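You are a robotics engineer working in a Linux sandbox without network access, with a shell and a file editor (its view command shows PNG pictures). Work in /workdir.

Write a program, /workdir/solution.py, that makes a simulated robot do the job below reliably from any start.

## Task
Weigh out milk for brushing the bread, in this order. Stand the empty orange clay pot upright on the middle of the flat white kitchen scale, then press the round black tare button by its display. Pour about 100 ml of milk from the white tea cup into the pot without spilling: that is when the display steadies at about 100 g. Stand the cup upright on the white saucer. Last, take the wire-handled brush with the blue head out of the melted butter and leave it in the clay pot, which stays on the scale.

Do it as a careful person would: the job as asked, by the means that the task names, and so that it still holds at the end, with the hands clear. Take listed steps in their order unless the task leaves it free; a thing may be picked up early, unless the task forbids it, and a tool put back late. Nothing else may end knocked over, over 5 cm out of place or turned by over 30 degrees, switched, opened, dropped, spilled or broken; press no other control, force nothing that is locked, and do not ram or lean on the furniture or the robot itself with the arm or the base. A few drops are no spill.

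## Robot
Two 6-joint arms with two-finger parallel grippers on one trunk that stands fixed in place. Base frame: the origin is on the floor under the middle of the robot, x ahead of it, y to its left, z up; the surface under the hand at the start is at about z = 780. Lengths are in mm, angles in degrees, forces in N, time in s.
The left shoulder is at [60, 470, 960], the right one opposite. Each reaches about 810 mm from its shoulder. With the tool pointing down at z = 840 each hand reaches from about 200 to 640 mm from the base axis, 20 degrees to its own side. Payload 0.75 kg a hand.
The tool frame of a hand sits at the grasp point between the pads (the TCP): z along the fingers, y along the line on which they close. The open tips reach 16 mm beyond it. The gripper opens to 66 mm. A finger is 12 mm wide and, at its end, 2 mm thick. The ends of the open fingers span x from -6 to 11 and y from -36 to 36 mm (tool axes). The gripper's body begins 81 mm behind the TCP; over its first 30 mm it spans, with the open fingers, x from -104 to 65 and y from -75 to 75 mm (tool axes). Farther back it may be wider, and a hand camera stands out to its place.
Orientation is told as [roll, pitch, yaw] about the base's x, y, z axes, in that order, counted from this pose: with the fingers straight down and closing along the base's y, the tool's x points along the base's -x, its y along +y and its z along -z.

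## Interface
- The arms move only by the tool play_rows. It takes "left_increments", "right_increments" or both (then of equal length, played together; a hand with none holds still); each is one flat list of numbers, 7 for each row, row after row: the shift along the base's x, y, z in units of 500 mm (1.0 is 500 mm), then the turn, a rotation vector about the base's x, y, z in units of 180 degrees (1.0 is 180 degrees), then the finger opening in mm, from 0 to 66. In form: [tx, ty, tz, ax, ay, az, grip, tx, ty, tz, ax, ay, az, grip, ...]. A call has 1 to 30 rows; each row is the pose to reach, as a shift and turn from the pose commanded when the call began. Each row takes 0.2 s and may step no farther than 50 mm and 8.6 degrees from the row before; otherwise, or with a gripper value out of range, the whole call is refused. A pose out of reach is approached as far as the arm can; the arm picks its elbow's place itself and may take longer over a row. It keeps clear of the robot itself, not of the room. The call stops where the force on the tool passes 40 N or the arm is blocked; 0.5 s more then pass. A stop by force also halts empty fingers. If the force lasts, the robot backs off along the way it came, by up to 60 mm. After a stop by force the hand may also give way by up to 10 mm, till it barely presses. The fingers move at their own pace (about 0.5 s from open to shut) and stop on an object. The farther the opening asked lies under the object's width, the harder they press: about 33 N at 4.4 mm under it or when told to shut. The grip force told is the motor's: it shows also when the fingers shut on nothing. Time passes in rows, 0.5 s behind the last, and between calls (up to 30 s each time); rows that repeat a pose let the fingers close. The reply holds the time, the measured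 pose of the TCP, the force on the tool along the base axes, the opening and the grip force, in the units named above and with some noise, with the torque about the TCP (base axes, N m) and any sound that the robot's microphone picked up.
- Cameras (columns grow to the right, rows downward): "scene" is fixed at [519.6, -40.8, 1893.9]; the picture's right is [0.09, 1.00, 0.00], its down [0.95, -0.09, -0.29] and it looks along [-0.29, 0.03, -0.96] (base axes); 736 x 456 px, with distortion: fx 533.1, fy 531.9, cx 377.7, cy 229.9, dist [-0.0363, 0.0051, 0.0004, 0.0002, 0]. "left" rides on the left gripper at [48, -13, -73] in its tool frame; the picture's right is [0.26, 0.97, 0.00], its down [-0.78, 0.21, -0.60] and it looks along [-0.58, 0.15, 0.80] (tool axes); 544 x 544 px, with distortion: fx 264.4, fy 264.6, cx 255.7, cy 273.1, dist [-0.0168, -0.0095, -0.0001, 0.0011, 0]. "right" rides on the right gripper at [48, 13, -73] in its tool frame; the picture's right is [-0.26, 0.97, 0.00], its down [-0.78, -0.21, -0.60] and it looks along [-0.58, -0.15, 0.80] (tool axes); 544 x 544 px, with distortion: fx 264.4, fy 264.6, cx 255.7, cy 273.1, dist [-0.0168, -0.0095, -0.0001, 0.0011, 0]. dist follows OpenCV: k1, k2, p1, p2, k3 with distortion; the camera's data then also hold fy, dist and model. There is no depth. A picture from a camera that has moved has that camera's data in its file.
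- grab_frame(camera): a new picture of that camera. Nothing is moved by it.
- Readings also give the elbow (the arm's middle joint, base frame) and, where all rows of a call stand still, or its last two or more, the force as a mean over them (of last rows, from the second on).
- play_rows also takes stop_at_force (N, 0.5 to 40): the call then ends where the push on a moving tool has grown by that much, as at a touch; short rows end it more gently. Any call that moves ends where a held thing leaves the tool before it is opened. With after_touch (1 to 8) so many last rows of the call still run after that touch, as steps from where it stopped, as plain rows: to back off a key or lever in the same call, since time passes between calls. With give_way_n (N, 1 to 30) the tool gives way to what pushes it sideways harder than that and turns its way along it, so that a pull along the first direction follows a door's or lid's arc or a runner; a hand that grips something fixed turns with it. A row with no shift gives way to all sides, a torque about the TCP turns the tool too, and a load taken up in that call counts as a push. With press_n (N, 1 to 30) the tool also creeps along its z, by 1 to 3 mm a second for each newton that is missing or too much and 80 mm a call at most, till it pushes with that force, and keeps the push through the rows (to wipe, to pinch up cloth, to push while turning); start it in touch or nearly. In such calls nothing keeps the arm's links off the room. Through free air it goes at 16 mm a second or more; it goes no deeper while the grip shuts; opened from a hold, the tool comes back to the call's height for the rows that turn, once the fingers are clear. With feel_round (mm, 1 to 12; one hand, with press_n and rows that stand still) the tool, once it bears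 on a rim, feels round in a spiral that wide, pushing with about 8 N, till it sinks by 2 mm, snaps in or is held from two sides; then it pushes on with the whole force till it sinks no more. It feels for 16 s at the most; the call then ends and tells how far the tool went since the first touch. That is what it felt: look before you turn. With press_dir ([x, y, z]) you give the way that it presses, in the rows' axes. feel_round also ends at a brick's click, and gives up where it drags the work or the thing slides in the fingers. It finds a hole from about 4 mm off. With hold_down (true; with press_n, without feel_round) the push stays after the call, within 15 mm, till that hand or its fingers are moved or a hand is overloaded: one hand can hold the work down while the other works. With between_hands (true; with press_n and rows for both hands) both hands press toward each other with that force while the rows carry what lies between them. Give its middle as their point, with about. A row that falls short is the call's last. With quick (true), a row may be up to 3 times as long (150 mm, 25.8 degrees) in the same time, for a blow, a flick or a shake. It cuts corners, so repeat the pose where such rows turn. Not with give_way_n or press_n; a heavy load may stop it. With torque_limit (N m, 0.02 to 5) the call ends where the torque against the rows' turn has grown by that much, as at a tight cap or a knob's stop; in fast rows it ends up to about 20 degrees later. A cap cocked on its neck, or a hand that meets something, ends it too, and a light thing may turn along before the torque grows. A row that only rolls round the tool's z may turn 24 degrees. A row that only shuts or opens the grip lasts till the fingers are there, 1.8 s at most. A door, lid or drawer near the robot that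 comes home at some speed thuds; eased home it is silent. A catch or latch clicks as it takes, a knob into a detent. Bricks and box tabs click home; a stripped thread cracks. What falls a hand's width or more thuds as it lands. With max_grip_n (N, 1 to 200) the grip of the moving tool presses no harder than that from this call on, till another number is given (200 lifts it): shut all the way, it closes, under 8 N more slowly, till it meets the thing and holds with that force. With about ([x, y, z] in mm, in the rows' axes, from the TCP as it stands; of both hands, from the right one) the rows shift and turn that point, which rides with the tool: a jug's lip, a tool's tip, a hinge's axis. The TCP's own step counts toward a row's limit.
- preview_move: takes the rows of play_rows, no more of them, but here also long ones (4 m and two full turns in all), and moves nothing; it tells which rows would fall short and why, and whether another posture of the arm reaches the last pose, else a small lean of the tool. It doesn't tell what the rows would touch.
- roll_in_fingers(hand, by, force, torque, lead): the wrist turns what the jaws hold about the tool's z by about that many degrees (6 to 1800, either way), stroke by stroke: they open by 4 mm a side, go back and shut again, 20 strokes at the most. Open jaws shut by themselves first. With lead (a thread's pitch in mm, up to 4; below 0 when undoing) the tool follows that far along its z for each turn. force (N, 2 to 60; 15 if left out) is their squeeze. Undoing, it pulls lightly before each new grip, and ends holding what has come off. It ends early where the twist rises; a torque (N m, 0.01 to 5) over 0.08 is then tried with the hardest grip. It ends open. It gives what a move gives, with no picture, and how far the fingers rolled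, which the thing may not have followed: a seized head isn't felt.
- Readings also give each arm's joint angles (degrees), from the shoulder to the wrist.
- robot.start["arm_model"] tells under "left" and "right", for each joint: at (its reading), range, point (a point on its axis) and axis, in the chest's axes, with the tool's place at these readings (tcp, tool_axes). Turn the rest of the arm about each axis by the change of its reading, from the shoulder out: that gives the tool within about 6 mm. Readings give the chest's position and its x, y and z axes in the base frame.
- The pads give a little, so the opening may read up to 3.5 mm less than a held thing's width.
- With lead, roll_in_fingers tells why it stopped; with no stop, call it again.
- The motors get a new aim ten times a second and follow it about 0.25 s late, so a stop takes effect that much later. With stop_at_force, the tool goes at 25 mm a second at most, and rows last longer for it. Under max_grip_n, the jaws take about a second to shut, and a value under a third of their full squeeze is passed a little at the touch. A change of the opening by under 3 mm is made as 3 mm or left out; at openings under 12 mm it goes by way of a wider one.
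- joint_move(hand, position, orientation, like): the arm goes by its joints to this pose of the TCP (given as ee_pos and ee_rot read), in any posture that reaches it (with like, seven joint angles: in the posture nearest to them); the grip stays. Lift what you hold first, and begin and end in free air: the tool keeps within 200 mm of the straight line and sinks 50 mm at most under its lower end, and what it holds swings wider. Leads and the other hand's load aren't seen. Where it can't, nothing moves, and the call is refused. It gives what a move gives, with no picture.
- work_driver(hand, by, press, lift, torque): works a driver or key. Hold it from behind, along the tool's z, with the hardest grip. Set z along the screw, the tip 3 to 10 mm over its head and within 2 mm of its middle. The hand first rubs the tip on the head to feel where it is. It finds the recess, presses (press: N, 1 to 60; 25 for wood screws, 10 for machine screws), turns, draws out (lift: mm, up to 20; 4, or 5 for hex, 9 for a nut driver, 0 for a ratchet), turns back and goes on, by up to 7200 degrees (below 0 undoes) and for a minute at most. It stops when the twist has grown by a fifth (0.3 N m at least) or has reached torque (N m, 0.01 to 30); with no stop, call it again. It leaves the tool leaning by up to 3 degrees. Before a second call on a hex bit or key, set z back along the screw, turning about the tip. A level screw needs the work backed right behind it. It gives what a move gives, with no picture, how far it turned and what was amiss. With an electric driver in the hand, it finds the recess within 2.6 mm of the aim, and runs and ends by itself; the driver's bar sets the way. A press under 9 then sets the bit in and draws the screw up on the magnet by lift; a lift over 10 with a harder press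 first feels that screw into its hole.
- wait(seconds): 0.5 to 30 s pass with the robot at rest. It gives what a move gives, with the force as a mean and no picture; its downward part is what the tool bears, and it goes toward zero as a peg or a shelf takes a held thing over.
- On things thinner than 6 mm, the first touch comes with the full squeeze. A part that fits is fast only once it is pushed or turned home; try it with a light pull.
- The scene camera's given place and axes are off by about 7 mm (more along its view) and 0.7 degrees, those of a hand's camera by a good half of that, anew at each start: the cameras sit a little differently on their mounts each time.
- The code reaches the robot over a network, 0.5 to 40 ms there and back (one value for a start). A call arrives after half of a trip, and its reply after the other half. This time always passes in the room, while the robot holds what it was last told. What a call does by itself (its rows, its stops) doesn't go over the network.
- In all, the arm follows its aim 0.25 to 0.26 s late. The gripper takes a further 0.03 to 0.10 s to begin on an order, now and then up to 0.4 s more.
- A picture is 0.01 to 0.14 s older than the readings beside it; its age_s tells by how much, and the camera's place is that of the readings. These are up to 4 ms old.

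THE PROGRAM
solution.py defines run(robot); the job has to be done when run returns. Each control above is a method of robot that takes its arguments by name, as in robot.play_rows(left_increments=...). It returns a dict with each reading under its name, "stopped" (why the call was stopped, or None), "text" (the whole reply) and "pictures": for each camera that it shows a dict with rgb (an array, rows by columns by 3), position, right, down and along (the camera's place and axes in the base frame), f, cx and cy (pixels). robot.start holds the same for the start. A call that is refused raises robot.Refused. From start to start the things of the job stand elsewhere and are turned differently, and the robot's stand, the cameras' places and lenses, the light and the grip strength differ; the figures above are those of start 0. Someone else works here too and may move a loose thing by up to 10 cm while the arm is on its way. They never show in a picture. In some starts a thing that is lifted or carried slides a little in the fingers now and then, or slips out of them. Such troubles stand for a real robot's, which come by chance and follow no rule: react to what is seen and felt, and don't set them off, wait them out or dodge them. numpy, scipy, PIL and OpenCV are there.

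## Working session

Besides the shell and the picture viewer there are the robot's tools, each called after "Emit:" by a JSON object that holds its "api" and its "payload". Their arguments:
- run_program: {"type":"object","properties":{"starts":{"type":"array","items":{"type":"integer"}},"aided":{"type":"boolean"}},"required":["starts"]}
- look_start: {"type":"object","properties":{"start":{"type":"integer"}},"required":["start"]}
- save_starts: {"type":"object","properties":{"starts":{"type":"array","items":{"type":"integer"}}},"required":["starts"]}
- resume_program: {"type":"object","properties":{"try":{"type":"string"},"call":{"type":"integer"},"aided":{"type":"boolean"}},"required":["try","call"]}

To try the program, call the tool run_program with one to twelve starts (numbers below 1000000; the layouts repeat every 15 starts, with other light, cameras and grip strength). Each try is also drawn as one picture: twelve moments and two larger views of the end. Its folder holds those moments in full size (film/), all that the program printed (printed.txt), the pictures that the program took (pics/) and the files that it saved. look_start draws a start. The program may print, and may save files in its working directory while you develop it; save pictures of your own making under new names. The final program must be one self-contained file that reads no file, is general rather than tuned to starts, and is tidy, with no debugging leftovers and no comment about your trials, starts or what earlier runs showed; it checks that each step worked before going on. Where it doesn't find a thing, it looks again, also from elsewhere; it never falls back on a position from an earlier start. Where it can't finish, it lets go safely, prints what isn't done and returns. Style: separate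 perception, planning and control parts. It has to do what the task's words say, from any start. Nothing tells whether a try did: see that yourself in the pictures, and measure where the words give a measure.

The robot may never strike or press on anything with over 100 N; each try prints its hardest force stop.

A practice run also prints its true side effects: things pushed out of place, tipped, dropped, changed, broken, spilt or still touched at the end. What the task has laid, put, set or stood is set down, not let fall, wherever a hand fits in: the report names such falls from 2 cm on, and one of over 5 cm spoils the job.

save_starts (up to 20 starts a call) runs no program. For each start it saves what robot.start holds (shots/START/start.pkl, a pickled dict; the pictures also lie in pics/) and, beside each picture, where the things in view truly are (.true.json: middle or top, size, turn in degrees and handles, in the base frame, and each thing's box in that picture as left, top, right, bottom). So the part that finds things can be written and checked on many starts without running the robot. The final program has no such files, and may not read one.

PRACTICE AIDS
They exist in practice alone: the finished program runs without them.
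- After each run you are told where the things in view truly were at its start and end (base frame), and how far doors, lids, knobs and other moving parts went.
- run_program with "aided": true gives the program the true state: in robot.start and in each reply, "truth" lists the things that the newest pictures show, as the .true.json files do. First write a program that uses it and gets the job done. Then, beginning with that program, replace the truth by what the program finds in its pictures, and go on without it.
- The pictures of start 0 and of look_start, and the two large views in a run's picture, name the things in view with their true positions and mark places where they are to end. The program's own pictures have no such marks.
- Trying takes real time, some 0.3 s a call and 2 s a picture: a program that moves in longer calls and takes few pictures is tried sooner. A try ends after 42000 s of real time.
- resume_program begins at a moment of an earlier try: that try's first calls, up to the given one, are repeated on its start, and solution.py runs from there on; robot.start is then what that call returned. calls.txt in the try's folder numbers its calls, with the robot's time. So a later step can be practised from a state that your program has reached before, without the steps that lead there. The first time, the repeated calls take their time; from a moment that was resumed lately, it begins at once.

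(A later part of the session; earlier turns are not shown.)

```bash
cd /workdir && cat src/d_plan.py src/e_ctrl.py
```

```text
# =============================================================================
# Planning
# =============================================================================

TARGET = 100.0
STAND_EDGE = 185.0          # the robot's own stand reaches this far ahead
GAPE, BRUSH_GAPE = 44.0, 28.0
LIP = np.array([43.0, 0.0, 0.0])
POT_DEPTH, BRUSH_TIP = 53.0, np.array([-33.5, 0.0, 0.0])
WAITING_TILT, FLOWING_TILT, FULL_TILT = 24.0, 60.0, 88.0
GRAMS_PER_DEGREE = 4.8

# The tool's pose in the frame of the thing that it holds. The cup's x points to where it pours.
POT_HOLD = fingers_down([0.0, 56.0, -15.0])
CUP_HOLD = Pose([0.0, 41.0, -16.0], turn(10.0 * Y) @ np.diag([1.0, -1.0, -1.0]))
BRUSH_HOLDS = (80.0, 90.0, 62.0, 45.0, 30.0)        # how far from its head the brush is held, the best first


class Unable(Exception):
    """The job can't go on."""


def choose(hand, options, poses_of, what):
    """Of the (cost, option) pairs, the cheapest option whose tool poses are well within reach."""
    def merit(cost, option):
        poses = poses_of(option)
        off_stand = min(pose([0.0, s * GAPE / 2, 0.0])[0] - STAND_EDGE - 15.0 + 2 * max(pose.p[2] - 870.0, 0.0)
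                        for pose in poses for s in (-1, 1))
        margin = min(off_stand, *map(hand.margin, poses))
        return min(margin, 12.0) - cost - 100.0 * (margin < -6.0)

    score, option = max(((merit(*pair), pair[1]) for pair in options), key=lambda item: item[0])
    if score < -100.0:
        raise Unable(f"{what} is out of reach")
    return option


def park_pose(side):
    """Out of the way, and out of the scene camera's view of the work."""
    return fingers_down([250.0, side * 560.0, 1020.0], side * 10.0)


def work_area(side):
    """The middle and the half size of the part of the table that an arm serves."""
    return np.array([390.0, side * 270.0, TABLE]), np.array([190.0, 370.0, 0.0])


def aim_pose(hand, target, ray, distance, swing=0.0, slant=0.0):
    """The camera sees the target along the ray (tool axes); the tool leans out as far as reach needs."""
    azimuth = azimuth_of(target - hand.shoulder)
    turns = [turn(azimuth * Z) @ turn(-lean * Y) @ turn(hand.side * (15.0 + swing) * Z) @ FINGERS_DOWN
             for lean in np.arange(slant, 41.0, 5.0)]
    poses = [Pose(target - R @ (distance * unit(ray) + hand.camera.p), R) for R in turns]
    return max(poses, key=lambda pose: min(hand.margin(pose), 10.0))


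def look_poses(hand, target, distance):
    """Poses from which the camera sees the target clear of the fingers, from different sides."""
    ray = np.array([-0.15, 0.04 * hand.side, 1.0])
    return [aim_pose(hand, target, ray, distance + more, swing, slant)
            for more, swing, slant in ((0.0, 0.0, 0.0), (20.0, -30.0, 20.0), (50.0, 30.0, 10.0))]


def fingertip_poses(hand, scale):
    """Poses from which the camera sees the fingertips against the white scale."""
    ray = fingertips(0.0, hand.side)[0] - hand.camera.p
    return [aim_pose(hand, scale(PAN / 2), ray, 175.0, swing) for swing in (0.0, -30.0, 30.0)]


def watch_way(scale):
    """The left hand's way to where it sees the display from under the pouring arm."""
    watch = Pose(scale(DISPLAY) + (-117.0, 46.0, 88.0), turn([-17.8, -31.8, 46.7]) @ FINGERS_DOWN)
    return [fingers_down(scale.p + (-100.0, 300.0, 200.0), 10.0), watch.shifted([-20.0, 120.0, 50.0]), watch]


def pot_place(scale):
    """The pot's pose on the middle of the scale."""
    return upright(scale(PAN) + POT.height * Z)


def cup_place(saucer):
    """Where the cup's origin is when it stands on a saucer at this place."""
    return np.r_[saucer[:2], TABLE + 4.0 + CUP.height]


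def with_hover(tool):
    return [tool, tool.shifted(70.0 * Z)]


def pot_grasp(hand, pot):
    """The pot's pose and the hold on it: a pinch of its wall, from a side that brings the scale in reach."""
    def tool_poses(option):
        pose, hold = option
        return with_hover(pose @ hold) + with_hover(upright(pot_place(hand.scale).p, pose.yaw) @ hold)

    best = azimuth_of(hand.shoulder - hand.scale.p) - 90.0
    options = [(0.05 * abs(off) + 0.25 * abs(lean), (upright(pot.p, best + off), POT_HOLD @ Pose(R=turn(lean * Y))))
               for off, lean in product(range(-120, 121, 5), (0, -10, 10, -20, 20))]
    return choose(hand, options, tool_poses, "the pot")


def cup_grasp(hand, cup):
    """A pinch of the cup's wall that keeps the handle away from the fingers and from the lip."""
    options = [(0.05 * abs(off - 200), upright(cup.p, cup.yaw - off)) for off in range(150, 301, 5)]
    return choose(hand, options, lambda pose: with_hover(pose @ CUP_HOLD), "the cup"), CUP_HOLD


def brush_grasp(hand, brush, view):
    """A pinch across the wires from above, with the fingers clear of the table and of the bowls on it."""
    def option(along, lean):
        tool = fingers_down(brush(along * X), brush.yaw)
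        tool.p[2] = max(tool.p[2], TABLE + 25.0)
        crowding = clutter(view, tool) if tool.p[2] < TABLE + 60.0 else 0.0
        return 0.4 * lean + 0.1 * abs(along - BRUSH_HOLDS[0]) + 80.0 * crowding, tool @ Pose(R=turn(-lean * Y))

    options = [option(along, lean) for along, lean in product(BRUSH_HOLDS, range(0, 26, 5))]
    return brush, brush.inverse() @ choose(hand, options, with_hover, "the brush")


def button_press(hand, button):
    """The pose in which the shut fingertips touch the button."""
    options = [(0.05 * abs(yaw - 30), fingers_down(button + 16.0 * Z, yaw)) for yaw in range(-30, 61, 10)]
    return choose(hand, options, with_hover, "the tare button")


def standing_pose(hand, point, yaw):
    """The pose in which the held thing stands upright with its origin at the point, at about this yaw."""
    options = [(0.04 * abs(off), upright(point, yaw + off)) for off in range(-180, 180, 5)]
    return choose(hand, options, lambda pose: with_hover(pose @ hand.hold), f"the {hand.load.name}'s place")


def resting_brush(hand, pot):
    """The pose in which the held brush has its tip just over the pot's floor and its handle over the rim."""
    def resting(yaw, slope, roll):
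        tip = pot.p - (POT_DEPTH - 9.0) * Z - 20.0 * heading(yaw)
        return upright(tip, yaw) @ Pose(R=turn(roll * X) @ turn(-slope * Y)) @ Pose(-BRUSH_TIP)

    def option(yaw, slope, roll):
        pose = resting(yaw, slope, roll)
        wrist_turn = abs(hand.roll(pose @ hand.hold) - hand.roll(hand.pose))
        tips = (pose @ hand.hold)(fingertips(BRUSH_GAPE, hand.side)) - pot.p
        off_wall = np.hypot(np.hypot(tips[:, 0], tips[:, 1]) - POT_RADIUS + 3.0, np.maximum(tips[:, 2], 0.0)).min()
        return 0.05 * wrist_turn + 0.5 * (slope - 36) + 0.4 * abs(roll) + 3.0 * max(11.0 - off_wall, 0.0), pose

    options = [option(*angles) for angles in product(range(0, 360, 10), (36, 44, 52), (-20, -10, 0, 10, 20))]
    return choose(hand, options, lambda pose: with_hover(pose @ hand.hold), "the pot")


def short_of(hand, pose):
    """The held thing's pose, moved back so that a leaning camera doesn't look past its place."""
    return pose.shifted(-120.0 * (pose @ hand.hold).R[:, 2] * (1, 1, 0))


def carrying_way(hand, start, end):
    """The held thing's poses from start to end. It turns the way round that the wrist allows,
    and bends toward the shoulder where the arm would have to stretch."""
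    def way(swing):
        level = Pose(end.p, turn(-swing * Z) @ end.R)
        count = 2 + int(max(abs(swing) / 12.0, level_distance(start.p, end.p) / 30.0))
        return [start.toward(level, share).nudged(np.r_[0, 0, 0, 0, 0, share * swing])
                for share in np.linspace(0.0, 1.0, count)[1:]]

    def strain(poses):
        return max(hand.roll_limit - 7.0, *(abs(hand.roll(pose @ hand.hold)) for pose in poses))

    def drawn_in(pose):
        return pose.shifted(max(45.0 - hand.spare(pose @ hand.hold), 0.0) * heading(azimuth_of(hand.shoulder - pose.p)))

    swing = wrap(end.yaw - start.yaw)
    poses = min(way(swing), way(swing - np.copysign(360.0, swing)), key=strain)
    return [*map(drawn_in, poses[:-1]), end]


class PourPath:
    """The cup's poses for a pour: its lip stays over the pot, and its body and the hand clear the rim."""

    def __init__(self, pot, azimuth):
        self.pot, self.azimuth, self.ahead = pot, azimuth, heading(azimuth)
        self.beside = upright(pot.p + 108.0 * Z + 112.0 * self.ahead, azimuth)
        self.waiting = self.tilted(WAITING_TILT)

    def tilted(self, tilt):
        angle = np.radians(tilt)
        height = 17.0 + min(85.0 * np.cos(angle), 65.0 / np.tan(angle)) + 1.5 * max(tilt - 58.0, 0.0)
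        lip = self.pot.p + height * Z + (10.0 + 2.2 * max(38.0 - tilt, 0.0)) * self.ahead
        return upright(lip, self.azimuth) @ Pose(R=turn(tilt * Y)) @ Pose(-LIP)


def plan_pour(hand, pot):
    """Pours toward the shoulder, so that the tilt brings the wrist nearer."""
    def tool_poses(path):
        return [pose @ hand.hold for pose in (path.beside, *map(path.tilted, np.arange(WAITING_TILT, 76.0, 7.0)))]

    best = azimuth_of(hand.shoulder - pot.p) + 18.0
    return choose(hand, [(0.5 * abs(off), PourPath(pot, best + off)) for off in range(-15, 16, 3)],
                  tool_poses, "the pot")


def ramp(start, end, pace):
    """The tilts of the rows that lead from start to end."""
    return np.linspace(start, end, int(np.ceil(abs(end - start) / pace)) + 1)[1:]


def next_tilt(tilt, weight):
    """How far to tilt next when the display shows this weight, and whether that ends the pour."""
    rest = np.clip((TARGET - weight) / GRAMS_PER_DEGREE, 0.0, FULL_TILT - tilt)
    return (tilt + rest, True) if rest < 7.5 else (tilt + min(rest - 4.0, 10.0), False)

# =============================================================================
# Control
# =============================================================================

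ROW_TIME = 0.2
OPEN, SHUT = 66.0, 0.0
SLIDE_LIMIT = 11.0
# How far each joint's command runs ahead before friction lets the joint follow.
JOINT_SLACK = np.array([0.07, 0.55, 0.2, 0.1, 0.12, 0.1])


class Mishap(Exception):
    """Something went wrong that a new attempt may put right."""


class Halted(Mishap):
    """A move ended early: by force, by a block, or because the load left the fingers."""


class Body:
    """The robot, with its newest readings."""

    def __init__(self, robot):
        self.robot, self.reading = robot, robot.start

    def call(self, name, **arguments):
        self.reading = getattr(self.robot, name)(**arguments)

    def picture(self, camera):
        return self.robot.grab_frame(camera=camera)["pictures"][camera]


class Arm:
    """Moves one arm to poses as its motors read them."""

    def __init__(self, body, name):
        self.body, self.name = body, name
        self.linkage = Linkage(body.robot.start["arm_model"][name], np.array(body.reading["chest position"]))
        self.grip = float(np.clip(self.width, SHUT, OPEN))
        self.slack = np.zeros(6)

    @property
    def pose(self):
        angles = self.body.reading[self.name + "_ee_rot"]
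        R = Rotation.from_euler("xyz", angles, degrees=True).as_matrix() @ FINGERS_DOWN
        return Pose(self.body.reading[self.name + "_ee_pos"], R)

    @property
    def width(self):
        return self.body.reading[self.name + "_grip_width"]

    def play(self, steps, **options):
        """Plays rows given as shifts and turns from the present command."""
        rows = np.c_[np.array(steps) / [500, 500, 500, 180, 180, 180], np.full(len(steps), self.grip)]
        self.body.call("play_rows", **{self.name + "_increments": rows.ravel().tolist()}, **options)
        if self.body.reading["stopped"]:
            self.slack = np.zeros(6)
            raise Halted(self.body.reading["stopped"])

    def follow(self, poses, **options):
        """Goes through the poses, one a row, taking up the joints' slack on the way."""
        link = self.linkage
        anchor = link.joints(self.pose)
        command = link.pose(anchor + self.slack)
        aim, steps = self.slack.copy(), []
        for pose in poses:
            q = link.joints(pose)
            moved = np.abs(q - anchor) > 0.08
            aim[moved] = (JOINT_SLACK * np.sign(q - anchor))[moved]
            anchor[moved] = q[moved]
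            self.slack = self.slack + np.clip(aim - self.slack, -JOINT_SLACK * 0.7, JOINT_SLACK * 0.7)
            offset = link.pose(q).gap_to(link.pose(q + self.slack))
            steps.append(command.gap_to(pose.nudged(offset)))
        self.play(steps, **options)

    def between(self, start, end, share):
        """A pose on the straight way; a wide turn goes the way round that the wrist allows."""
        pose = start.toward(end, share)
        a, b = self.linkage.joints(start), self.linkage.joints(end)
        if np.abs(a - b).max() > 90.0:
            pose.R = self.linkage.pose(a + share * (b - a)).R
        return pose

    def move(self, *goals, speed=140.0, turn_speed=28.0, **options):
        """Goes through the goals, starting and ending softly."""
        poses = [self.pose, *goals]
        times = [0.0]
        for a, b in zip(poses, poses[1:]):
            angle = 2 * np.linalg.norm(a.gap_to(self.between(a, b, 0.5))[3:])
            times.append(times[-1] + max(np.linalg.norm(b.p - a.p) / speed, angle / turn_speed, 0.01))

        def at(time):
            k = min(np.searchsorted(times, time, side="right"), len(goals))
            return self.between(poses[k - 1], poses[k], (time - times[k - 1]) / (times[k] - times[k - 1]))

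        legs = int(np.ceil(times[-1] / (25 * ROW_TIME)))
        rows = int(np.ceil(times[-1] / legs / ROW_TIME)) + 3
        pace = np.minimum(np.minimum(np.arange(1, rows + 1), np.arange(rows, 0, -1)), 4)
        shares = np.r_[np.cumsum(pace) / pace.sum(), 1.0]
        for leg in range(legs):
            self.follow([at((leg + s) / legs * times[-1]) for s in shares], **options)

        self.grip = float(opening)
        self.play(np.zeros((4, 6)))


class Hand:
    """An arm with its camera and its load, corrected by what it has measured of itself."""

    def __init__(self, body, name):
        self.body, self.name, self.side = body, name, 1 if name == "left" else -1
        self.arm = Arm(body, name)
        self.shoulder, self.roll_limit = self.arm.linkage.shoulder, self.arm.linkage.limits[5, 1]
        self.camera = self.arm.pose.inverse() @ View(body.robot.start["pictures"][name]).pose
        self.bias, self.level = np.eye(3), 0.0      # how the tool is turned and raised against its reading
        self.scale = None                           # the scale's pose as this hand finds it
        self.load = self.hold = None                # the held thing, and the tool's pose in its frame
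        self.source = self.first_hold = None        # where that thing stood, and the hold when it was taken

    @property
    def pose(self):
        return Pose(self.arm.pose.p + self.level * Z, self.bias @ self.arm.pose.R)

    @property
    def load_pose(self):
        return self.pose @ self.hold.inverse()

    @property
    def tips(self):
        return self.pose(fingertips(self.arm.width, self.side))

    def as_read(self, pose):
        return Pose(pose.p - self.level * Z, self.bias.T @ pose.R)

    def distance_to(self, pose):
        """Counts a degree like a millimetre."""
        return np.linalg.norm(self.pose.gap_to(pose))

    def margin(self, pose):
        return self.arm.linkage.margin(self.as_read(pose))

    def spare(self, pose):
        return self.arm.linkage.spare(self.as_read(pose))

    def roll(self, pose):
        return self.arm.linkage.joints(self.as_read(pose))[5]

    def view(self, whole=False):
        """A new picture; the fingers are masked unless the whole of it is asked for."""
        view = View(self.body.picture(self.name))
        view.pose = self.pose @ self.camera
        if not whole:
            hide_fingers(view, self.tips, self.side)
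        return view

    def feel_load(self):
        if self.load and self.arm.width < 1.0:
            name, self.load = self.load.name, None
            raise Mishap(f"the {name} slipped out of the fingers")

    def go(self, *goals, speed=170.0, turn_speed=32.0):
        """Moves through free air. The joints' friction can pass for a push, so a stop is tried again."""
        stops = []
        while len(stops) < 7 and sum(self.distance_to(stop) < 6.0 for stop in stops) < 3:
            try:
                self.arm.move(*map(self.as_read, goals), speed=speed / (2 if stops else 1), turn_speed=turn_speed)
                return self.feel_load()
            except Halted:
                self.feel_load()
                stops.append(self.pose)
                goals = goals[np.argmin([self.distance_to(goal) for goal in goals]):]
        raise Mishap(f"the {self.name} arm is blocked")

    def settle(self, goal, speed=170.0):
        """Goes to the goal and corrects what the soft joints left short."""
        self.go(goal, speed=speed)
        for _ in range(3):
            gap = self.pose.gap_to(goal)
            if np.linalg.norm(gap[:3]) > 1.5 or np.linalg.norm(gap[3:]) > 1.0:
                self.go(goal, speed=60.0)

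    def touch(self, goal, force):
        """Creeps toward the goal till it meets something."""
        with suppress(Halted):
            self.arm.move(self.as_read(goal), speed=15.0, stop_at_force=force)

    def land(self):
        """Sinks till the fingers or their load bear lightly on something."""
        height = np.inf
        while height - self.pose.p[2] > 22.0:
            height = self.pose.p[2]
            with suppress(Halted):
                self.arm.play(np.zeros((10, 6)), press_n=3.0, press_dir=[0.0, 0.0, -1.0])

    def rise(self, height):
        """Goes straight up to this height, unless it is higher."""
        if self.pose.p[2] < height - 5.0:
            self.go(self.pose.shifted((height - self.pose.p[2]) * Z), speed=110.0)

    def take(self, thing, pose):
        """Shuts the fingers on the thing and tells whether they hold it."""
        self.arm.set_grip(SHUT)
        if 1.5 < self.arm.width < 12.5:
            self.load, self.source, self.hold = thing, pose, pose.inverse() @ self.pose
            self.check_load(seatings(), 0.0)
            self.first_hold = self.hold
        return self.load is not None

    def check_load(self, moves=None, least=4.0):
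        """Measures how the thing now sits between the fingers; a change under `least` is taken for noise."""
        pose = track_held(self.view(whole=True), self.load, self.pose, self.load_pose, moves or slides(self.load))
        if pose and np.linalg.norm(self.load_pose.gap_to(pose)) > least:
            self.hold = pose.inverse() @ self.pose

    def insist_on_hold(self):
        if np.linalg.norm(self.hold.p - self.first_hold.p) > SLIDE_LIMIT:
            raise Mishap(f"the {self.load.name} slid far in the fingers")

    def carry(self, *poses, speed=80.0, turn_speed=22.0):
        """Takes the held thing through these poses, and checks how it sits afterward."""
        self.go(*(pose @ self.hold for pose in poses), speed=speed, turn_speed=turn_speed)
        self.check_load()

    def release(self):
        opening, self.load = BRUSH_GAPE if self.load is BRUSH else GAPE, None
        self.arm.set_grip(opening)
        self.rise(self.pose.p[2] + 75.0)
```

```bash
cd /workdir && cat src/f_job.py; cat dev/mk.sh dev/tail.py dev/tail_drop.py dev/mkdrop.py
```

```text
# =============================================================================
# The job
# =============================================================================

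TRIES = 5
TRAVEL_HEIGHT = TABLE + 170.0
LOOK_DISTANCE = {"scale": 310.0, "pot": 270.0, "cup": 250.0, "saucer": 290.0, "brush": 250.0}


class Job:
    def __init__(self, robot):
        self.body = Body(robot)
        self.left, self.right = Hand(self.body, "left"), Hand(self.body, "right")
        self.reader = DisplayReader()
        self.places = {}        # where each thing was last seen
        self.panel = None       # the scale's pose as the left hand sees it during the pour

    # --- Looking ------------------------------------------------------------------

    def park(self, hand):
        if level_distance(hand.pose.p, park_pose(hand.side).p) > 30.0:
            hand.rise(TRAVEL_HEIGHT)
            hand.go(park_pose(hand.side))

    def scan(self, view, hand, thing):
        """Where the scene camera has the thing, on this hand's side of the table; or None."""
        middle, half = work_area(hand.side)
        return search(view, thing, middle + thing.height * Z, half)

    def survey(self):
        """Finds the things roughly, and lets each hand measure itself against the scale."""
        self.park(self.right)
        self.park(self.left)
        view = View(self.body.picture("scene"))
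        scale = search(view, SCALE, np.array([390.0, 0.0, TABLE + SCALE.height]), (150.0, 200.0, 0.0))
        if not scale:
            return False
        for hand, thing in ((self.left, POT), (self.left, BRUSH), (self.right, CUP), (self.right, SAUCER)):
            found = self.scan(view, hand, thing)
            if found:
                self.places[thing.name] = found.p
        if not self.calibrate(self.right, scale):
            return False
        self.park(self.right)
        return self.calibrate(self.left, scale)

    def calibrate(self, hand, scale):
        """The level scale shows how the tool is truly turned; the fingertips show where the camera sits."""
        turns = attitudes(scale.yaw + np.arange(-6, 7, 4))
        for pose in look_poses(hand, scale.p, LOOK_DISTANCE["scale"]):
            hand.go(pose)
            view = hand.view()
            seen = search(view, SCALE, scale.p, (66.0, 66.0, 30.0), turns, (5.0, 5.0, 8.0))
            if seen:
                break
        else:
            return False
        hand.bias = turn(scale.yaw * Z) @ seen.R.T @ hand.bias
        tool, in_camera = hand.pose, view.pose.inverse() @ seen
        hand.arm.set_grip(GAPE)
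        for pose in fingertip_poses(hand, tool @ hand.camera @ in_camera):
            hand.go(pose)
            place = camera_place(hand.view(whole=True), hand.tips, hand.side)
            if place is not None:
                hand.camera = Pose(hand.pose.inverse()(place), hand.camera.R)
                break
        seen = tool @ hand.camera @ in_camera
        lift = TABLE + SCALE.height - seen.p[2]
        hand.level, hand.scale = hand.level + lift, seen.shifted(lift * Z)
        return True

    def leads(self, hand, thing):
        """Where to look for a thing: where it was, where the scene camera has it, then all over."""
        if thing.name in self.places:
            yield self.places[thing.name], 0
        self.park(hand)
        found = self.scan(View(self.body.picture("scene")), hand, thing)
        if found:
            yield from ((found.p, k) for k in range(3))
        middle, half = work_area(hand.side)
        yield from ((place, 0) for place in grid(middle + thing.height * Z, (0.0, half[1], 0.0), 220.0))

    def look_at(self, hand, thing, place, side):
        """The thing's pose as seen from above the place, or None."""
        for _ in range(2):
            hand.rise(TRAVEL_HEIGHT)
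            hand.go(look_poses(hand, place, LOOK_DISTANCE[thing.name])[side])
            view = hand.view()
            found = search(view, thing, np.r_[place[:2], TABLE + thing.height + 5.0], (140.0, 140.0, 20.0))
            if not found or level_distance(found.p, place) < 50.0:
                break
            place = found.p
        return with_handle(view, found) if found and thing is CUP else found

    def locate(self, hand, thing):
        for place, side in self.leads(hand, thing):
            found = self.look_at(hand, thing, place, side)
            if found:
                self.places[thing.name] = found.p
                return found
        raise Unable(f"the {thing.name} isn't found")

    def views_of_scale(self):
        """The right hand's pictures of the scale from one side after another, each with the scale's pose."""
        hand = self.right
        hand.rise(TRAVEL_HEIGHT)
        for pose in look_poses(hand, hand.scale(DISPLAY / 2), 240.0)[::-1]:
            hand.go(pose)
            view = hand.view()
            scale = track(view, PANEL, hand.scale, 24.0) or track(view, PANEL, hand.scale, 120.0)
            if scale:
                if level_distance(scale.p, hand.scale.p) > 20.0:
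                    shift = (scale.p - hand.scale.p) * (1, 1, 0)
                    self.left.scale, hand.scale = self.left.scale.shifted(shift), hand.scale.shifted(shift)
                yield view, scale

    def centred_pot(self, leeway):
        """The pot's pose if it stands so near the middle of the scale, else None."""
        for view, scale in self.views_of_scale():
            pot = track(view, POT, pot_place(scale), leeway)
            if pot and level_distance(pot.p, scale(PAN)) < leeway:
                return upright(np.r_[pot.p[:2], pot_place(self.right.scale).p[2]])
        return None

    def read_scale(self):
        """The weight on the display, or None if it can't be read from any side."""
        weights = (self.reader.read(view, scale) for view, scale in self.views_of_scale())
        return next((weight for weight in weights if weight is not None), None)

    # --- Handling -------------------------------------------------------------------

    def pick(self, hand, thing, plan):
        """Takes the thing, looking again on the way down, and lifts it a little."""
        for _ in range(TRIES):
            pose, hold = plan(hand, self.locate(hand, thing))
            hand.arm.set_grip(GAPE)
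            for height in (75.0, 40.0):
                hand.go((pose @ hold).shifted(height * Z))
                pose = track(hand.view(), thing, pose)
                if not pose:
                    break
            else:
                if thing is BRUSH:
                    hand.arm.set_grip(BRUSH_GAPE)
                hand.settle(pose @ hold, speed=50.0)
                if hand.tips[:, 2].min() < TABLE + 14.0:
                    hand.land()
                if hand.take(thing, pose):
                    return hand.carry(hand.load_pose.shifted(22.0 * Z), speed=40.0)
                hand.release()
        raise Unable(f"the {thing.name} can't be taken")

    def lift(self, hand, height):
        """Takes the held thing straight up till its origin is at this height, unless it is higher."""
        for _ in range(TRIES):
            gap = height - hand.load_pose.p[2]
            if gap > 7.0:
                hand.carry(hand.load_pose.shifted(min(gap, 90.0) * Z), speed=60.0)

    def transfer(self, hand, goal):
        """Carries the held thing to the goal in short legs, going up first if the goal is higher."""
        self.lift(hand, goal.p[2])
        way = carrying_way(hand, hand.load_pose, goal)
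        for first in range(0, len(way), 4):
            hand.carry(*way[first:first + 4])

    def set_down(self, hand, goal):
        """Lowers the held thing till it stands, and lets go."""
        hand.settle(goal.shifted(22.0 * Z) @ hand.hold, speed=60.0)
        hand.carry(goal.shifted(10.0 * Z), speed=30.0)
        if hand.load is BRUSH:      # too light to be felt
            hand.settle(goal @ hand.hold, speed=30.0)
        else:
            hand.land()
        self.places[hand.load.name] = hand.load_pose.p
        hand.release()

    def put_back(self, hand):
        """Sets the held thing down where it was taken."""
        if level_distance(hand.load_pose.p, hand.source.p) > 20.0:
            self.transfer(hand, hand.source.shifted(max(hand.load_pose.p[2] - hand.source.p[2], 40.0) * Z))
        self.set_down(hand, hand.source)

    def pot_on_scale(self):
        """The pot's pose as the right hand sees it. A pot that has left the scale's middle is put back first."""
        for _ in range(TRIES):
            pot = self.centred_pot(24.0)
            if pot:
                return pot
            self.do(self.stand_pot_on_scale)
        raise Unable("the pot doesn't stay on the scale")

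    def approach_saucer(self):
        """Brings the cup nearly over the saucer, looking as it goes. Gives the cup's goal, or None."""
        hand, place = self.right, self.places.get("saucer")
        if place is None:
            return None
        yaw = azimuth_of(place - hand.load_pose.p) - 90.0
        for short, above in ((90.0, 98.0), (40.0, 55.0), (12.0, 28.0)):
            goal = standing_pose(hand, cup_place(place), yaw)
            self.transfer(hand, goal.shifted(above * Z + short * unit((hand.load_pose.p - place) * (1, 1, 0))))
            saucer = saucer_under(hand.view(), hand.load_pose, place)
            if not saucer:
                return None
            place = self.places["saucer"] = saucer.p
        return standing_pose(hand, cup_place(place), yaw)

    # --- Pouring --------------------------------------------------------------------

    def start_watch(self):
        """Whether the left hand, from its place by the display, sees the scale with the pot on it."""
        view = self.left.view()
        self.panel = track(view, PANEL, self.left.scale, 40.0)
        return bool(self.panel and track(view, POT, pot_place(self.panel), 24.0))

    def watch_weight(self):
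        """The weight that the left hand sees, or None."""
        for _ in range(3):
            view = self.left.view()
            self.panel = fit(view, PANEL, self.panel, (3.0, 3.0, 3.0, 1.0, 1.0, 1.0)).pose
            weight = self.reader.read(view, self.panel)
            if weight is not None:
                return weight
        return None

    def steady_weight(self):
        weight = self.watch_weight()
        for _ in range(TRIES):
            self.body.call("wait", seconds=1.0)
            before, weight = weight, self.watch_weight()
            if None not in (before, weight) and abs(weight - before) <= 1:
                return weight
        return None

    def pour_briskly(self, path, tilt):
        """Tilts this far, on while the display is short of the target, then back. Gives the farthest tilt."""
        hand, last = self.right, False

        def play(*runs):
            hand.arm.follow([hand.as_read(path.tilted(t) @ hand.hold) for t in np.concatenate(runs)])

        play(ramp(WAITING_TILT, tilt - 16.0, 3.0), ramp(tilt - 16.0, tilt, 2.0))
        while not last:
            weight = self.watch_weight()
            before, (tilt, last) = tilt, next_tilt(tilt, TARGET if weight is None else weight)
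            play(ramp(before, tilt, 2.0), *([[tilt] * 2, ramp(tilt, WAITING_TILT, 4.0)] if last else []))
        return tilt

    def weigh_out(self, path):
        """Pours till the display steadies near the target. Gives the weight, or None if it isn't seen."""
        weight, tilt = self.steady_weight(), FLOWING_TILT
        for _ in range(3):
            if weight is None or not -5 < weight < TARGET - 8.0:
                break
            self.right.check_load()
            self.right.insist_on_hold()
            tilt = self.pour_briskly(path, tilt)
            weight = self.steady_weight()
        return weight

    # --- The steps: each call makes one attempt and tells whether the step is done ----

    def stand_pot_on_scale(self):
        hand, middle = self.left, pot_place(self.left.scale).p
        self.park(self.right)
        self.pick(hand, POT, pot_grasp)
        self.lift(hand, middle[2] + 26.0)
        hand.insist_on_hold()
        if hand.load_pose.p[0] > middle[0] + 15.0:      # keep to the near part of the table, off the bowls
            self.transfer(hand, hand.load_pose.shifted((middle[0] - hand.load_pose.p[0]) * X))
        goal = standing_pose(hand, middle, hand.load_pose.yaw)
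        self.transfer(hand, goal.shifted(26.0 * Z))
        self.set_down(hand, goal)
        self.park(hand)
        return self.centred_pot(14.0) is not None

    def tare(self):
        hand = self.right
        self.pot_on_scale()
        hand.go(button_press(hand, hand.scale(BUTTON)).shifted([-25.0, 0.0, 100.0]))
        scale = track(hand.view(), PANEL, hand.scale, 24.0)
        if not scale:
            return False
        press = button_press(hand, scale(BUTTON))
        hand.arm.set_grip(SHUT)
        hand.settle(press.shifted(18.0 * Z), speed=80.0)
        hand.go(press.shifted(8.0 * Z), speed=30.0)
        hand.touch(press.shifted(-12.0 * Z), 10.0)
        hand.rise(TRAVEL_HEIGHT)
        hand.arm.set_grip(GAPE)
        return self.read_scale() in (-1, 0, 1)

    def pour_milk(self):
        hand, pot = self.right, self.pot_on_scale()
        self.pick(hand, CUP, cup_grasp)
        hand.insist_on_hold()
        path, watch = plan_pour(hand, pot), watch_way(self.left.scale)
        self.lift(hand, path.beside.p[2])
        hand.insist_on_hold()
        self.transfer(hand, path.beside)
        hand.insist_on_hold()
        hand.carry(path.waiting, speed=50.0, turn_speed=12.0)
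        hand.settle(path.waiting @ hand.hold, speed=50.0)
        try:
            self.left.go(*watch)
            weight = self.weigh_out(path) if self.start_watch() else None
        finally:
            self.left.go(*watch[-2::-1], park_pose(self.left.side))
            hand.feel_load()
            if hand.load:
                hand.check_load()
                hand.carry(path.beside, speed=50.0, turn_speed=15.0)
        if weight is None:
            raise Mishap("the display or the pot isn't seen")
        if weight < TARGET - 20.0:
            raise Mishap(f"the display shows only {weight} g")
        if weight > TARGET + 25.0:
            raise Unable(f"too much milk ran out, {weight} g")
        print(f"The display steadied at {weight} g.")
        return True

    def stand_cup_on_saucer(self):
        hand = self.right
        if hand.load:
            goal = self.approach_saucer()
            if not goal:
                raise Mishap("the saucer isn't seen past the cup")
        else:
            cup = self.locate(hand, CUP)
            saucer = saucer_under(hand.view(), cup, cup.p) or self.locate(hand, SAUCER)
            if level_distance(cup.p, saucer.p) < 15.0:
                return True
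            self.pick(hand, CUP, cup_grasp)
            goal = standing_pose(hand, cup_place(saucer.p), hand.load_pose.yaw)
            self.transfer(hand, goal.shifted(40.0 * Z))
        self.set_down(hand, goal)
        return False

    def leave_brush_in_pot(self):
        hand = self.left
        self.park(self.right)
        pot = self.locate(hand, POT)
        if level_distance(pot.p, hand.scale(PAN)) > 24.0:
            self.park(hand)
            self.pot_on_scale()
            return False
        if holds_brush(hand.view(), pot):
            return True
        self.pick(hand, BRUSH, lambda _, brush: brush_grasp(hand, brush, hand.view()))
        self.transfer(hand, short_of(hand, resting_brush(hand, pot)).shifted(75.0 * Z))
        pot = track(hand.view(), POT, pot)
        if not pot:
            raise Mishap("the pot isn't seen under the brush")
        goal = resting_brush(hand, pot)
        self.transfer(hand, goal.shifted(65.0 * Z))
        self.set_down(hand, goal)
        return False

    # --- Seeing it through ----------------------------------------------------------

    def do(self, step):
        """Repeats a step till it is done; after a mishap it begins again with empty hands."""
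        for _ in range(TRIES + 1):
            try:
                if step():
                    return
            except Mishap as mishap:
                print(f"Trying again: {mishap}.")
                self.withdraw()
        raise Unable("it didn't work out in several attempts")

    def withdraw(self):
        """Sets down whatever is still held, where it was taken or else where it is, and parks the hands."""
        for hand in (self.left, self.right):
            with suppress(Mishap):
                if hand.load:
                    self.put_back(hand)
            with suppress(Mishap):
                if hand.load:
                    hand.land()
            with suppress(Mishap):
                if hand.arm.grip == SHUT:
                    hand.release()
                self.park(hand)


def run(robot):
    job = Job(robot)
    steps = {"finding the scale": job.survey,
             "standing the pot on the scale": job.stand_pot_on_scale,
             "pressing the tare button": job.tare,
             "pouring the milk": job.pour_milk,
             "standing the cup on the saucer": job.stand_cup_on_saucer,
             "leaving the brush in the pot": job.leave_brush_in_pot}
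    try:
        for name in list(steps):
            job.do(steps[name])
            del steps[name]
    except (Unable, robot.Refused) as trouble:
        print(f"Stopped: {trouble}. Not done: {', '.join(steps)}.")
    with suppress(robot.Refused):
        job.withdraw()
#!/bin/bash
cd /workdir; cat src/[a-f]_*.py $1 > solution.py; python -c "import ast;ast.parse(open('solution.py').read())"


# ---- development wrapper ----
import pickle, traceback, time as _time
np.set_printoptions(suppress=True,linewidth=200,formatter={'float':lambda v:'%.1f'%v})
_OUT=[]; _EV=[]; _G={}
def note(*a): _OUT.append('#%d t%.0f '%(len(_G['r'].log)-1,_G['r'].t)+' '.join(str(x) for x in a))
class Rec:
    def __init__(s,r):
        s.r=r; s.start=dict(r.start); s.Refused=r.Refused; s.log=[('start',{},r.start)]; s.truth={}; s.t=0; s.upd(r.start); _G['r']=s
    def upd(s,d):
        s.t=d.get('time_s',s.t)
        for t in d.get('truth',[]) or []:
            if t['name']=='saucer' and 'top' not in t: continue
            s.truth[t['name']]=t
    def __getattr__(s,n):
        def f(**k):
            d=getattr(s.r,n)(**k); s.log.append((n,k,d)); s.upd(d)
            for l in d['text'].split('\n'):
                if not l.startswith(('left_','right_','time_s','chest','taken','left joints','right joints','stops so far')): note('TEXT',l[:150])
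            return {a:b for a,b in d.items() if a!='truth'}
        return f
def _true(name):
    T=_G['r'].truth
    try:
        if name=='pot': c=T['clay pot']; return np.r_[c['centre'][:2],c['centre'][2]+30],c.get('tilt')
        if name=='cup':
            c=T['tea cup']; return np.r_[c['centre'][:2],c['centre'][2]+41.5]-17.7*heading(c['yaw']),c.get('tilt')
        if name=='saucer': return np.r_[T['saucer']['top'][:2],792],0
        if name.startswith('scale'): return np.r_[T['kitchen scale']['centre'][:2],797.5],0
        if name=='brush':
            b=T['basting brush']; return (upright(b['centre'],b['yaw'])@Pose(R=turn(-b.get('tilt',0)*Y))@Pose([-40.5,0,0])).p,b.get('tilt')
    except KeyError: pass
    return np.zeros(3),None
def _spy(name):
    f=globals()[name]
    def g(view,thing,*a,**k):
        t=_time.process_time(); r=f(view,thing,*a,**k); tp,tilt=_true(thing.name); extra=''
        if name=='track_held' and r: d=a[0].inverse(); extra='in hand %s'%((d@a[1]).gap_to(d@r))
        name=='track_held' or note(name,thing.name,'None' if r is None else 'err %s lean %.1f/%s'%(r.p-tp,r.lean,tilt),extra,'%.1fs'%(_time.process_time()-t))
        _EV.append(dict(i=len(_G['r'].log)-1,f=name,thing=thing.name,cam=(view.pose.p,view.pose.R),res=r and (r.p,r.R),args=[(x.p,x.R) if isinstance(x,Pose) else x for x in a if not isinstance(x,list)]))
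        return r
    globals()[name]=g
for _n in('search','track','track_held'): _spy(_n)
def _after(cls,name,say):
    f=getattr(cls,name)
    def g(self,*a,**k):
        r=f(self,*a,**k); note(name,say(self,r,*a)); return r
    setattr(cls,name,g)
_after(DisplayReader,'read',lambda s,r,*a:'%s  cup tilt %s read tilt %s'%(r,_true('cup')[1],_G['job'].right.load and '%.1f'%_G['job'].right.load_pose.lean))
_init=Job.__init__
def _i(self,r): _G['job']=self; _init(self,r)
Job.__init__=_i
_after(Job,'calibrate',lambda s,r,h,*a:r and '%s bias %s level %.1f cam %s scale err %s'%(h.name,turn_of(h.bias),h.level,h.camera.p,h.scale.p-_true('scale')[0]))
_after(Hand,'touch',lambda s,r,g,*a:'T above goal %.1f F %s'%(s.pose.p[2]-g.p[2],s.body.reading[s.name+'_force']))
_after(Hand,'land',lambda s,r:'z %.1f F %s true %s'%((s.load_pose if s.load else s.pose).p[2],s.body.reading[s.name+'_force'],s.load and _true(s.load.name)))
_after(Arm,'set_grip',lambda s,r,o:'%s %s -> %s'%(s.name,o,s.width))
_view=Hand.view
def _v(self,*a,**k):
    v=_view(self,*a,**k); P=lambda x:x and (x.p,x.R)
    _EV.append(dict(i=len(_G['r'].log)-1,f='view',hand=self.name,cam=P(v.pose),tool=P(self.pose),width=self.arm.width,load=self.load and self.load.name,hold=P(self.hold),scale=P(self.scale)))
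    if self.load: tp,tilt=_true(self.load.name); _G['h']='w %s err %s lean %.1f/%s z %.0f'%(self.arm.width,self.load_pose.p-tp,self.load_pose.lean,tilt,tp[2])
    return v
Hand.view=_v
_choose=choose
def choose(hand,options,poses_of,what):
    o=_choose(hand,options,poses_of,what); note('choose',what,'margin %.0f'%min(map(hand.margin,poses_of(o))),'cost %.1f'%[c for c,x in options if x is o][0]); return o
_NAME={'pot':'clay pot','cup':'tea cup','brush':'basting brush'}
def _in_tool(h): return h.pose.inverse()(_G['r'].truth[_NAME[h.load.name]]['centre'])
_check=Hand.check_load
def _c(self,*a):
    aided=bool(_G['r'].truth)
    if aided and getattr(self,'_src',None) is not self.source: self._src,self._h0,self._t0=self.source,self.hold,_in_tool(self)
    _check(self,*a)
    if aided:
        d=_in_tool(self)-self._t0; _EV.append(dict(i=len(_G['r'].log)-1,f='slide',d=d,h0=(self._h0.p,self._h0.R)))
        note('slide',self.load.name,'true',d,'seen',self._h0.inverse().gap_to(self.hold.inverse()),_G['h'])
    else: note('hold',self.load.name,self.first_hold and self.first_hold.inverse().gap_to(self.hold.inverse()),'w',self.arm.width)
Hand.check_load=_c
_run=run
def run(robot):
    r=Rec(robot)
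    try: _run(r)
    except BaseException: _OUT.append(traceback.format_exc()); print(traceback.format_exc()[-700:])
    finally:
        pickle.dump(r.log,open('log.pkl','wb')); pickle.dump(_EV,open('ev.pkl','wb')); open('dev.txt','w').write('\n'.join(_OUT)+'\n')
# resumed just after the brush has been taken: forced drops on the way, then the real recovery
import os
_rs=np.random.RandomState(int(_time.time())%100000); _D={'left':DROPS,'rows':None}
_play=Arm.play
def _pl(self,steps,**o):
    h=_G['job'].left
    if self.name=='left' and h.load and _D['left']>0 and not o and self.grip==SHUT:
        if _D['rows'] is None: _D['rows']=_rs.randint(12,42)
        if _D['rows']<len(steps) and level_distance(h.load_pose.p,h.scale(PAN))>60:
            g=np.where(np.arange(len(steps))>=_D['rows'],_rs.uniform(15,22),0); _D['rows']=None; _D['left']-=1
            rows=np.c_[np.array(steps)/[500,500,500,180,180,180],g]
            self.body.call('play_rows',left_increments=rows.ravel().tolist()); self.set_grip(SHUT); self.body.picture('scene')
            b=_G['r'].truth['basting brush']; note('FAULT',b['centre'],b['yaw'],b['tilt']); print('drop',b['centre'],b['yaw'],b['tilt']); return
        _D['rows']=max(_D['rows']-len(steps),0)
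    _play(self,steps,**o)
Arm.play=_pl
def _run(r):
    r.start={**START,**r.start,'pictures':{c:dict(rgb=np.zeros((8,8,3),np.uint8),f=1,fy=1,cx=0,cy=0,dist=[0]*5,right=X,down=Y,along=Z,position=X) for c in('left','right')}}
    job=Job(r)
    for h in(job.left,job.right):
        s=STATE[h.name]; h.bias=np.array(s['bias']); h.level=s['level']; h.camera=Pose(*s['camera']); h.scale=Pose(*s['scale'])
    job.places={k:np.array(v) for k,v in STATE['places'].items()}
    try: job.do(job.leave_brush_in_pot)
    except Unable as e: print('UNABLE',e)
    job.withdraw()
# usage: mkdrop.py RUN DROPS -> builds solution.py for resuming before the brush step, prints the call
from ev import *
L,E=load(sys.argv[1]); i0=[e['i'] for e in E if e['f']=='search' and e['thing']=='brush' and L[e['i']][1]['camera']=='left'][0]
def rd(i):
    while 'left_ee_pos' not in L[i][2]: i-=1
    return L[i][2]
S={}
for h in('left','right'):
    e=[e for e in E if e['f']=='view' and e['hand']==h and e['i']<=i0][-1]; raw=toolpose(rd(e['i']),h); t=Pose(*e['tool']); c=t.inverse()@Pose(*e['cam'])
    S[h]=dict(bias=(t.R@raw.R.T).tolist(),level=float(t.p[2]-raw.p[2]),camera=(c.p.tolist(),c.R.tolist()),scale=tuple(x.tolist() for x in e['scale']))
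T=truth_at(L,i0); S['places']={n:truepos(T,n).tolist() for n in('pot','brush')}
st={k:v for k,v in L[0][2].items() if k=='arm_model'}
os.system('/workdir/dev/mk.sh dev/tail.py')
open('/workdir/solution.py','a').write('\nSTATE=%r\nSTART=%r\nDROPS=%s\n'%(S,st,sys.argv[2])+open('/workdir/dev/tail_drop.py').read())
print('call',i0-2,L[i0-2][0])
```

```bash
cd /workdir && ls runs | tail -8; for r in runs/036*; do ls $r; cat $r/printed.txt; grep -v "slide" $r/dev.txt | cut -c1-170 | head -80; done
```

```text
030_start103
031_start103
032_start103
033_start103
034_start103
035_start103
036_start103
037_start103
calls.txt
dev.txt
ev.pkl
film
film.png
log.pkl
pics
printed.txt
solution.py
drop [467.0, 196.0, 794.0] 41.0 13
Trying again: the brush slipped out of the fingers.
drop [465.0, 201.0, 793.0] 39.0 13
Trying again: the brush slipped out of the fingers.
Trying again: the pot isn't seen under the brush.
Trying again: the pot isn't seen under the brush.
Trying again: the pot isn't seen under the brush.
Trying again: the pot isn't seen under the brush.
UNABLE it didn't work out in several attempts
#2 t219 search pot err [3.2 -0.9 -0.6] lean 1.6/0  0.1s
#3 t219 search brush None  0.0s
#5 t222 search brush err [8.3 -2.5 1.9] lean 34.5/36  6.2s
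#6 t222 choose the brush margin 22 cost 0.0
#7 t230 set_grip left 44.0 -> 44.1
#9 t233 track brush err [8.1 1.5 -1.9] lean 37.7/36  0.4s
#11 t235 track brush err [6.5 2.3 -1.8] lean 35.9/36  0.3s
#12 t237 set_grip left 28.0 -> 28.1
#14 t241 set_grip left 0.0 -> 7.8
#17 t243 choose the pot margin 12 cost 2.2
#23 t255 set_grip left 0.0 -> 0.0
#24 t255 FAULT [467.0, 196.0, 794.0] 41.0 13
#25 t257 set_grip left 44.0 -> 43.9
#29 t267 search pot err [3.7 -1.0 -0.5] lean 0.9/0  0.1s
#30 t267 search brush None  0.0s
#32 t270 search brush err [9.8 -5.1 11.0] lean 14.0/13  5.9s
#34 t278 search brush err [5.8 -1.4 16.7] lean 13.6/13  7.2s
#35 t278 choose the brush margin 22 cost 7.5
#36 t287 set_grip left 44.0 -> 43.9
#38 t291 track brush err [4.6 1.5 17.0] lean 14.1/13  0.4s
#40 t293 track brush err [4.2 1.8 16.9] lean 13.8/13  0.4s
#41 t295 set_grip left 28.0 -> 27.7
#43 t300 land z 798.2 F [4.3, -2.6, 6.9] true None
#44 t301 set_grip left 0.0 -> 8.4
#47 t303 choose the pot margin 18 cost 0.9
#50 t309 TEXT heard: thud
#51 t311 set_grip left 0.0 -> 0.0
#52 t311 FAULT [465.0, 201.0, 793.0] 39.0 13
#53 t312 set_grip left 44.0 -> 44.3
#57 t322 search pot err [3.4 -0.9 -0.9] lean 1.6/0  0.1s
#58 t322 search brush None  0.0s
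#60 t325 search brush err [6.3 -0.8 16.6] lean 12.2/13  7.3s
#61 t325 choose the brush margin 23 cost 11.0
#62 t334 set_grip left 44.0 -> 44.3
#64 t337 track brush err [4.4 1.8 18.2] lean 14.8/13  0.4s
#66 t339 track brush err [4.6 2.8 16.8] lean 14.0/13  0.4s
#67 t341 set_grip left 28.0 -> 28.3
#70 t347 land z 799.0 F [-4.0, 2.4, 8.7] true None
#71 t349 set_grip left 0.0 -> 8.6
#74 t351 choose the pot margin 17 cost 0.9
#83 t365 track pot None  0.1s
#95 t387 set_grip left 28.0 -> 26.8
#100 t400 search pot err [3.5 -1.0 -1.0] lean 1.4/0  0.1s
#101 t400 search brush None  0.0s
#103 t402 search brush err [6.6 -2.0 17.2] lean 11.8/13  7.2s
#104 t402 choose the brush margin 23 cost 9.6
#105 t411 set_grip left 44.0 -> 43.5
#107 t414 track brush err [4.9 1.5 16.8] lean 13.8/13  0.4s
#109 t416 track brush err [5.1 2.3 16.7] lean 14.3/13  0.4s
#110 t418 set_grip left 28.0 -> 27.6
#112 t423 land z 799.2 F [3.0, -2.8, 7.6] true None
#113 t424 set_grip left 0.0 -> 8.7
#116 t426 choose the pot margin 15 cost 0.9
#125 t440 track pot None  0.1s
#138 t464 set_grip left 28.0 -> 26.4
#143 t476 search pot err [3.6 -0.8 -0.4] lean 1.1/0  0.1s
#144 t476 search brush None  0.0s
#146 t479 search brush err [6.2 -1.6 16.9] lean 12.5/13  6.8s
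#147 t479 choose the brush margin 22 cost 9.6
#148 t487 set_grip left 44.0 -> 43.5
#150 t491 track brush err [4.8 1.7 16.8] lean 13.9/13  0.3s
#152 t493 track brush err [4.6 1.9 17.6] lean 15.0/13  0.3s
#153 t495 set_grip left 28.0 -> 27.6
#155 t499 land z 799.2 F [-0.4, 0.4, 8.1] true None
#156 t501 set_grip left 0.0 -> 8.6
#159 t503 choose the pot margin 15 cost 0.9
#168 t516 track pot None  0.1s
#180 t538 set_grip left 28.0 -> 26.8
#185 t551 search pot err [3.6 -0.7 -0.9] lean 1.1/0  0.1s
#186 t551 search brush None  0.0s
#188 t553 search brush err [6.2 -1.9 16.3] lean 12.6/14  6.3s
#189 t553 choose the brush margin 22 cost 9.4
#190 t561 set_grip left 44.0 -> 43.5
#192 t564 track brush err [4.2 0.9 18.5] lean 15.2/14  0.3s
#194 t566 track brush err [4.1 1.3 18.4] lean 15.1/14  0.3s
#195 t568 set_grip left 28.0 -> 27.6
#200 t578 land z 799.6 F [1.7, -0.8, 12.6] true None
#201 t579 set_grip left 0.0 -> 8.6
#204 t581 choose the pot margin 14 cost 1.1
#213 t595 track pot None  0.0s
```

```bash
cd /workdir && for r in runs/035*; do cat $r/printed.txt; cut -c1-200 $r/dev.txt | tail -30; done; cat dev/ev.py
```

```text
drop [401.0, 109.0, 864.0] 44.0 51
Trying again: the brush slipped out of the fingers.
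#2 t219 search pot err [3.5 -1.1 -0.8] lean 1.7/0  0.1s
#3 t219 search brush None  0.0s
#5 t222 search brush err [8.5 -2.4 1.3] lean 35.7/36  5.9s
#6 t222 choose the brush margin 22 cost 0.0
#7 t229 set_grip left 44.0 -> 44.1
#9 t233 track brush err [7.8 1.6 -2.1] lean 37.9/36  0.3s
#11 t235 track brush err [6.5 2.4 -1.2] lean 35.5/36  0.4s
#12 t236 set_grip left 28.0 -> 28.1
#14 t240 set_grip left 0.0 -> 7.8
#15 t240 slide brush true [0.0 0.0 0.0] seen [0.8 0.9 -2.6 0.5 0.9 0.9] w 7.8 err [6.5 3.4 -1.2] lean 35.5/36 z 807
#17 t242 slide brush true [-0.0 0.6 -0.1] seen [0.8 0.9 -2.6 0.5 0.9 0.9] w 7.8 err [5.9 3.0 1.1] lean 33.9/35 z 817
#17 t242 choose the pot margin 12 cost 3.9
#19 t246 slide brush true [-0.4 0.3 0.5] seen [0.8 0.9 -2.6 0.5 0.9 0.9] w 7.8 err [5.4 2.8 1.7] lean 33.7/35 z 906
#21 t249 slide brush true [-0.3 -0.5 0.6] seen [0.8 0.9 -2.6 0.5 0.9 0.9] w 7.8 err [4.6 3.3 2.2] lean 35.3/37 z 910
#23 t254 set_grip left 0.0 -> 0.0
#24 t254 FAULT [401.0, 109.0, 864.0] 44.0 51
#25 t256 set_grip left 44.0 -> 43.9
#29 t267 search pot err [3.6 -1.0 -0.8] lean 1.3/0  0.1s
#30 t267 search brush err [5.8 -0.3 0.0] lean 44.4/51  0.1s
from lib import *
def load(run):
    run=glob.glob(f'/workdir/runs/{run}*')[0] if not run.startswith('/') else run
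    return pickle.load(open(run+'/log.pkl','rb')),pickle.load(open(run+'/ev.pkl','rb'))
THINGS={t.name:t for t in(POT,CUP,SAUCER,SCALE,PANEL,BRUSH)}
def view_at(L,E,i,hide=False):
    c=L[i][1]['camera']; v=View(L[i][2]['pictures'][c]); v.i=i
    for e in E:
        if e['i']==i and e['f']=='view':
            v.pose=Pose(*e['cam']); v.tool=Pose(*e['tool']); v.e=e; v.hold=e['hold'] and Pose(*e['hold']); v.side=SIDE[c]
            if hide: hide_fingers(v,v.tool(fingertips(e['width'],SIDE[c])),SIDE[c])
    return v
def truth_at(L,i):
    T={}
    for n,a,d in L[:i+1]:
        for t in d.get('truth',[]) or []:
            if not(t['name']=='saucer' and 'top' not in t): T[t['name']]=t
    return T
def show(run,idx,**k):
    L,E=load(run); ims=[]
    for i in idx:
        v=view_at(L,E,i); it=[((CLOSE_UPS if e['f']=='track_held' else THINGS)[e['thing']],Pose(*e['res'])) for e in E if e['i']==i and e.get('res')]
        ims.append(draw(v,it,str(i)))
    mont(ims,**k)
if __name__=='__main__':
    show(sys.argv[1],[int(x) for x in sys.argv[2].split(',')],cols=int(sys.argv[3]) if len(sys.argv)>3 else 4,scale=float(sys.argv[4]) if len(sys.argv)>4 else .7)
```

```bash
cd /workdir/dev && python ev.py 036 60,66,83,125 4 0.7; grep -n "TEXT" ../runs/036*/dev.txt | head -20; sed -n 70,98p ../runs/036*/calls.txt | cut -c1-150
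```

```text
33:#50 t309 TEXT heard: thud
123:#220 t609 TEXT stopped in row 4 (left hand): the force on the tool passed its limit at 40 N (the readings are from after the stop); the commanded pose is now the mea
124:#223 t614 TEXT stopped in row 7 (left hand): the force on the tool passed its limit at 40 N (the readings are from after the stop); the commanded pose is now the mea
126:#226 t620 TEXT stopped in row 7 (left hand): the force on the tool passed its limit at 49 N (the readings are from after the stop); the commanded pose is now the mea
127:#227 t624 TEXT stopped in row 18 (left hand): the force on the tool passed its limit at 42 N (the readings are from after the stop); the commanded pose is now the me
128:#229 t629 TEXT stopped in row 3 (left hand): the force on the tool passed its limit at 40 N (the readings are from after the stop); the commanded pose is now the mea
129:#230 t632 TEXT stopped in row 11 (left hand): the force on the tool passed its limit at 40 N (the readings are from after the stop); the commanded pose is now the me
130:#231 t634 TEXT stopped in row 10 (left hand): the force on the tool passed its limit at 40 N (the readings are from after the stop); the commanded pose is now the me
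70 122.7 s play_rows
71 124.2 s play_rows
72 124.3 s grab_frame
73 126.4 s play_rows
74 126.4 s grab_frame
75 129.6 s play_rows
76 129.6 s grab_frame
77 133.4 s play_rows
78 133.4 s grab_frame
79 137.2 s play_rows
80 137.2 s grab_frame
81 141.0 s play_rows
82 141.0 s grab_frame
83 144.2 s play_rows
84 144.3 s grab_frame
85 148.2 s play_rows
86 148.2 s grab_frame
87 150.0 s play_rows
88 151.6 s play_rows
89 153.1 s play_rows
90 154.6 s play_rows
91 159.9 s play_rows
92 159.9 s grab_frame
93 160.2 s grab_frame
94 161.7 s wait
95 161.8 s grab_frame
96 161.8 s grab_frame
97 165.8 s play_rows
98 165.8 s grab_frame
```

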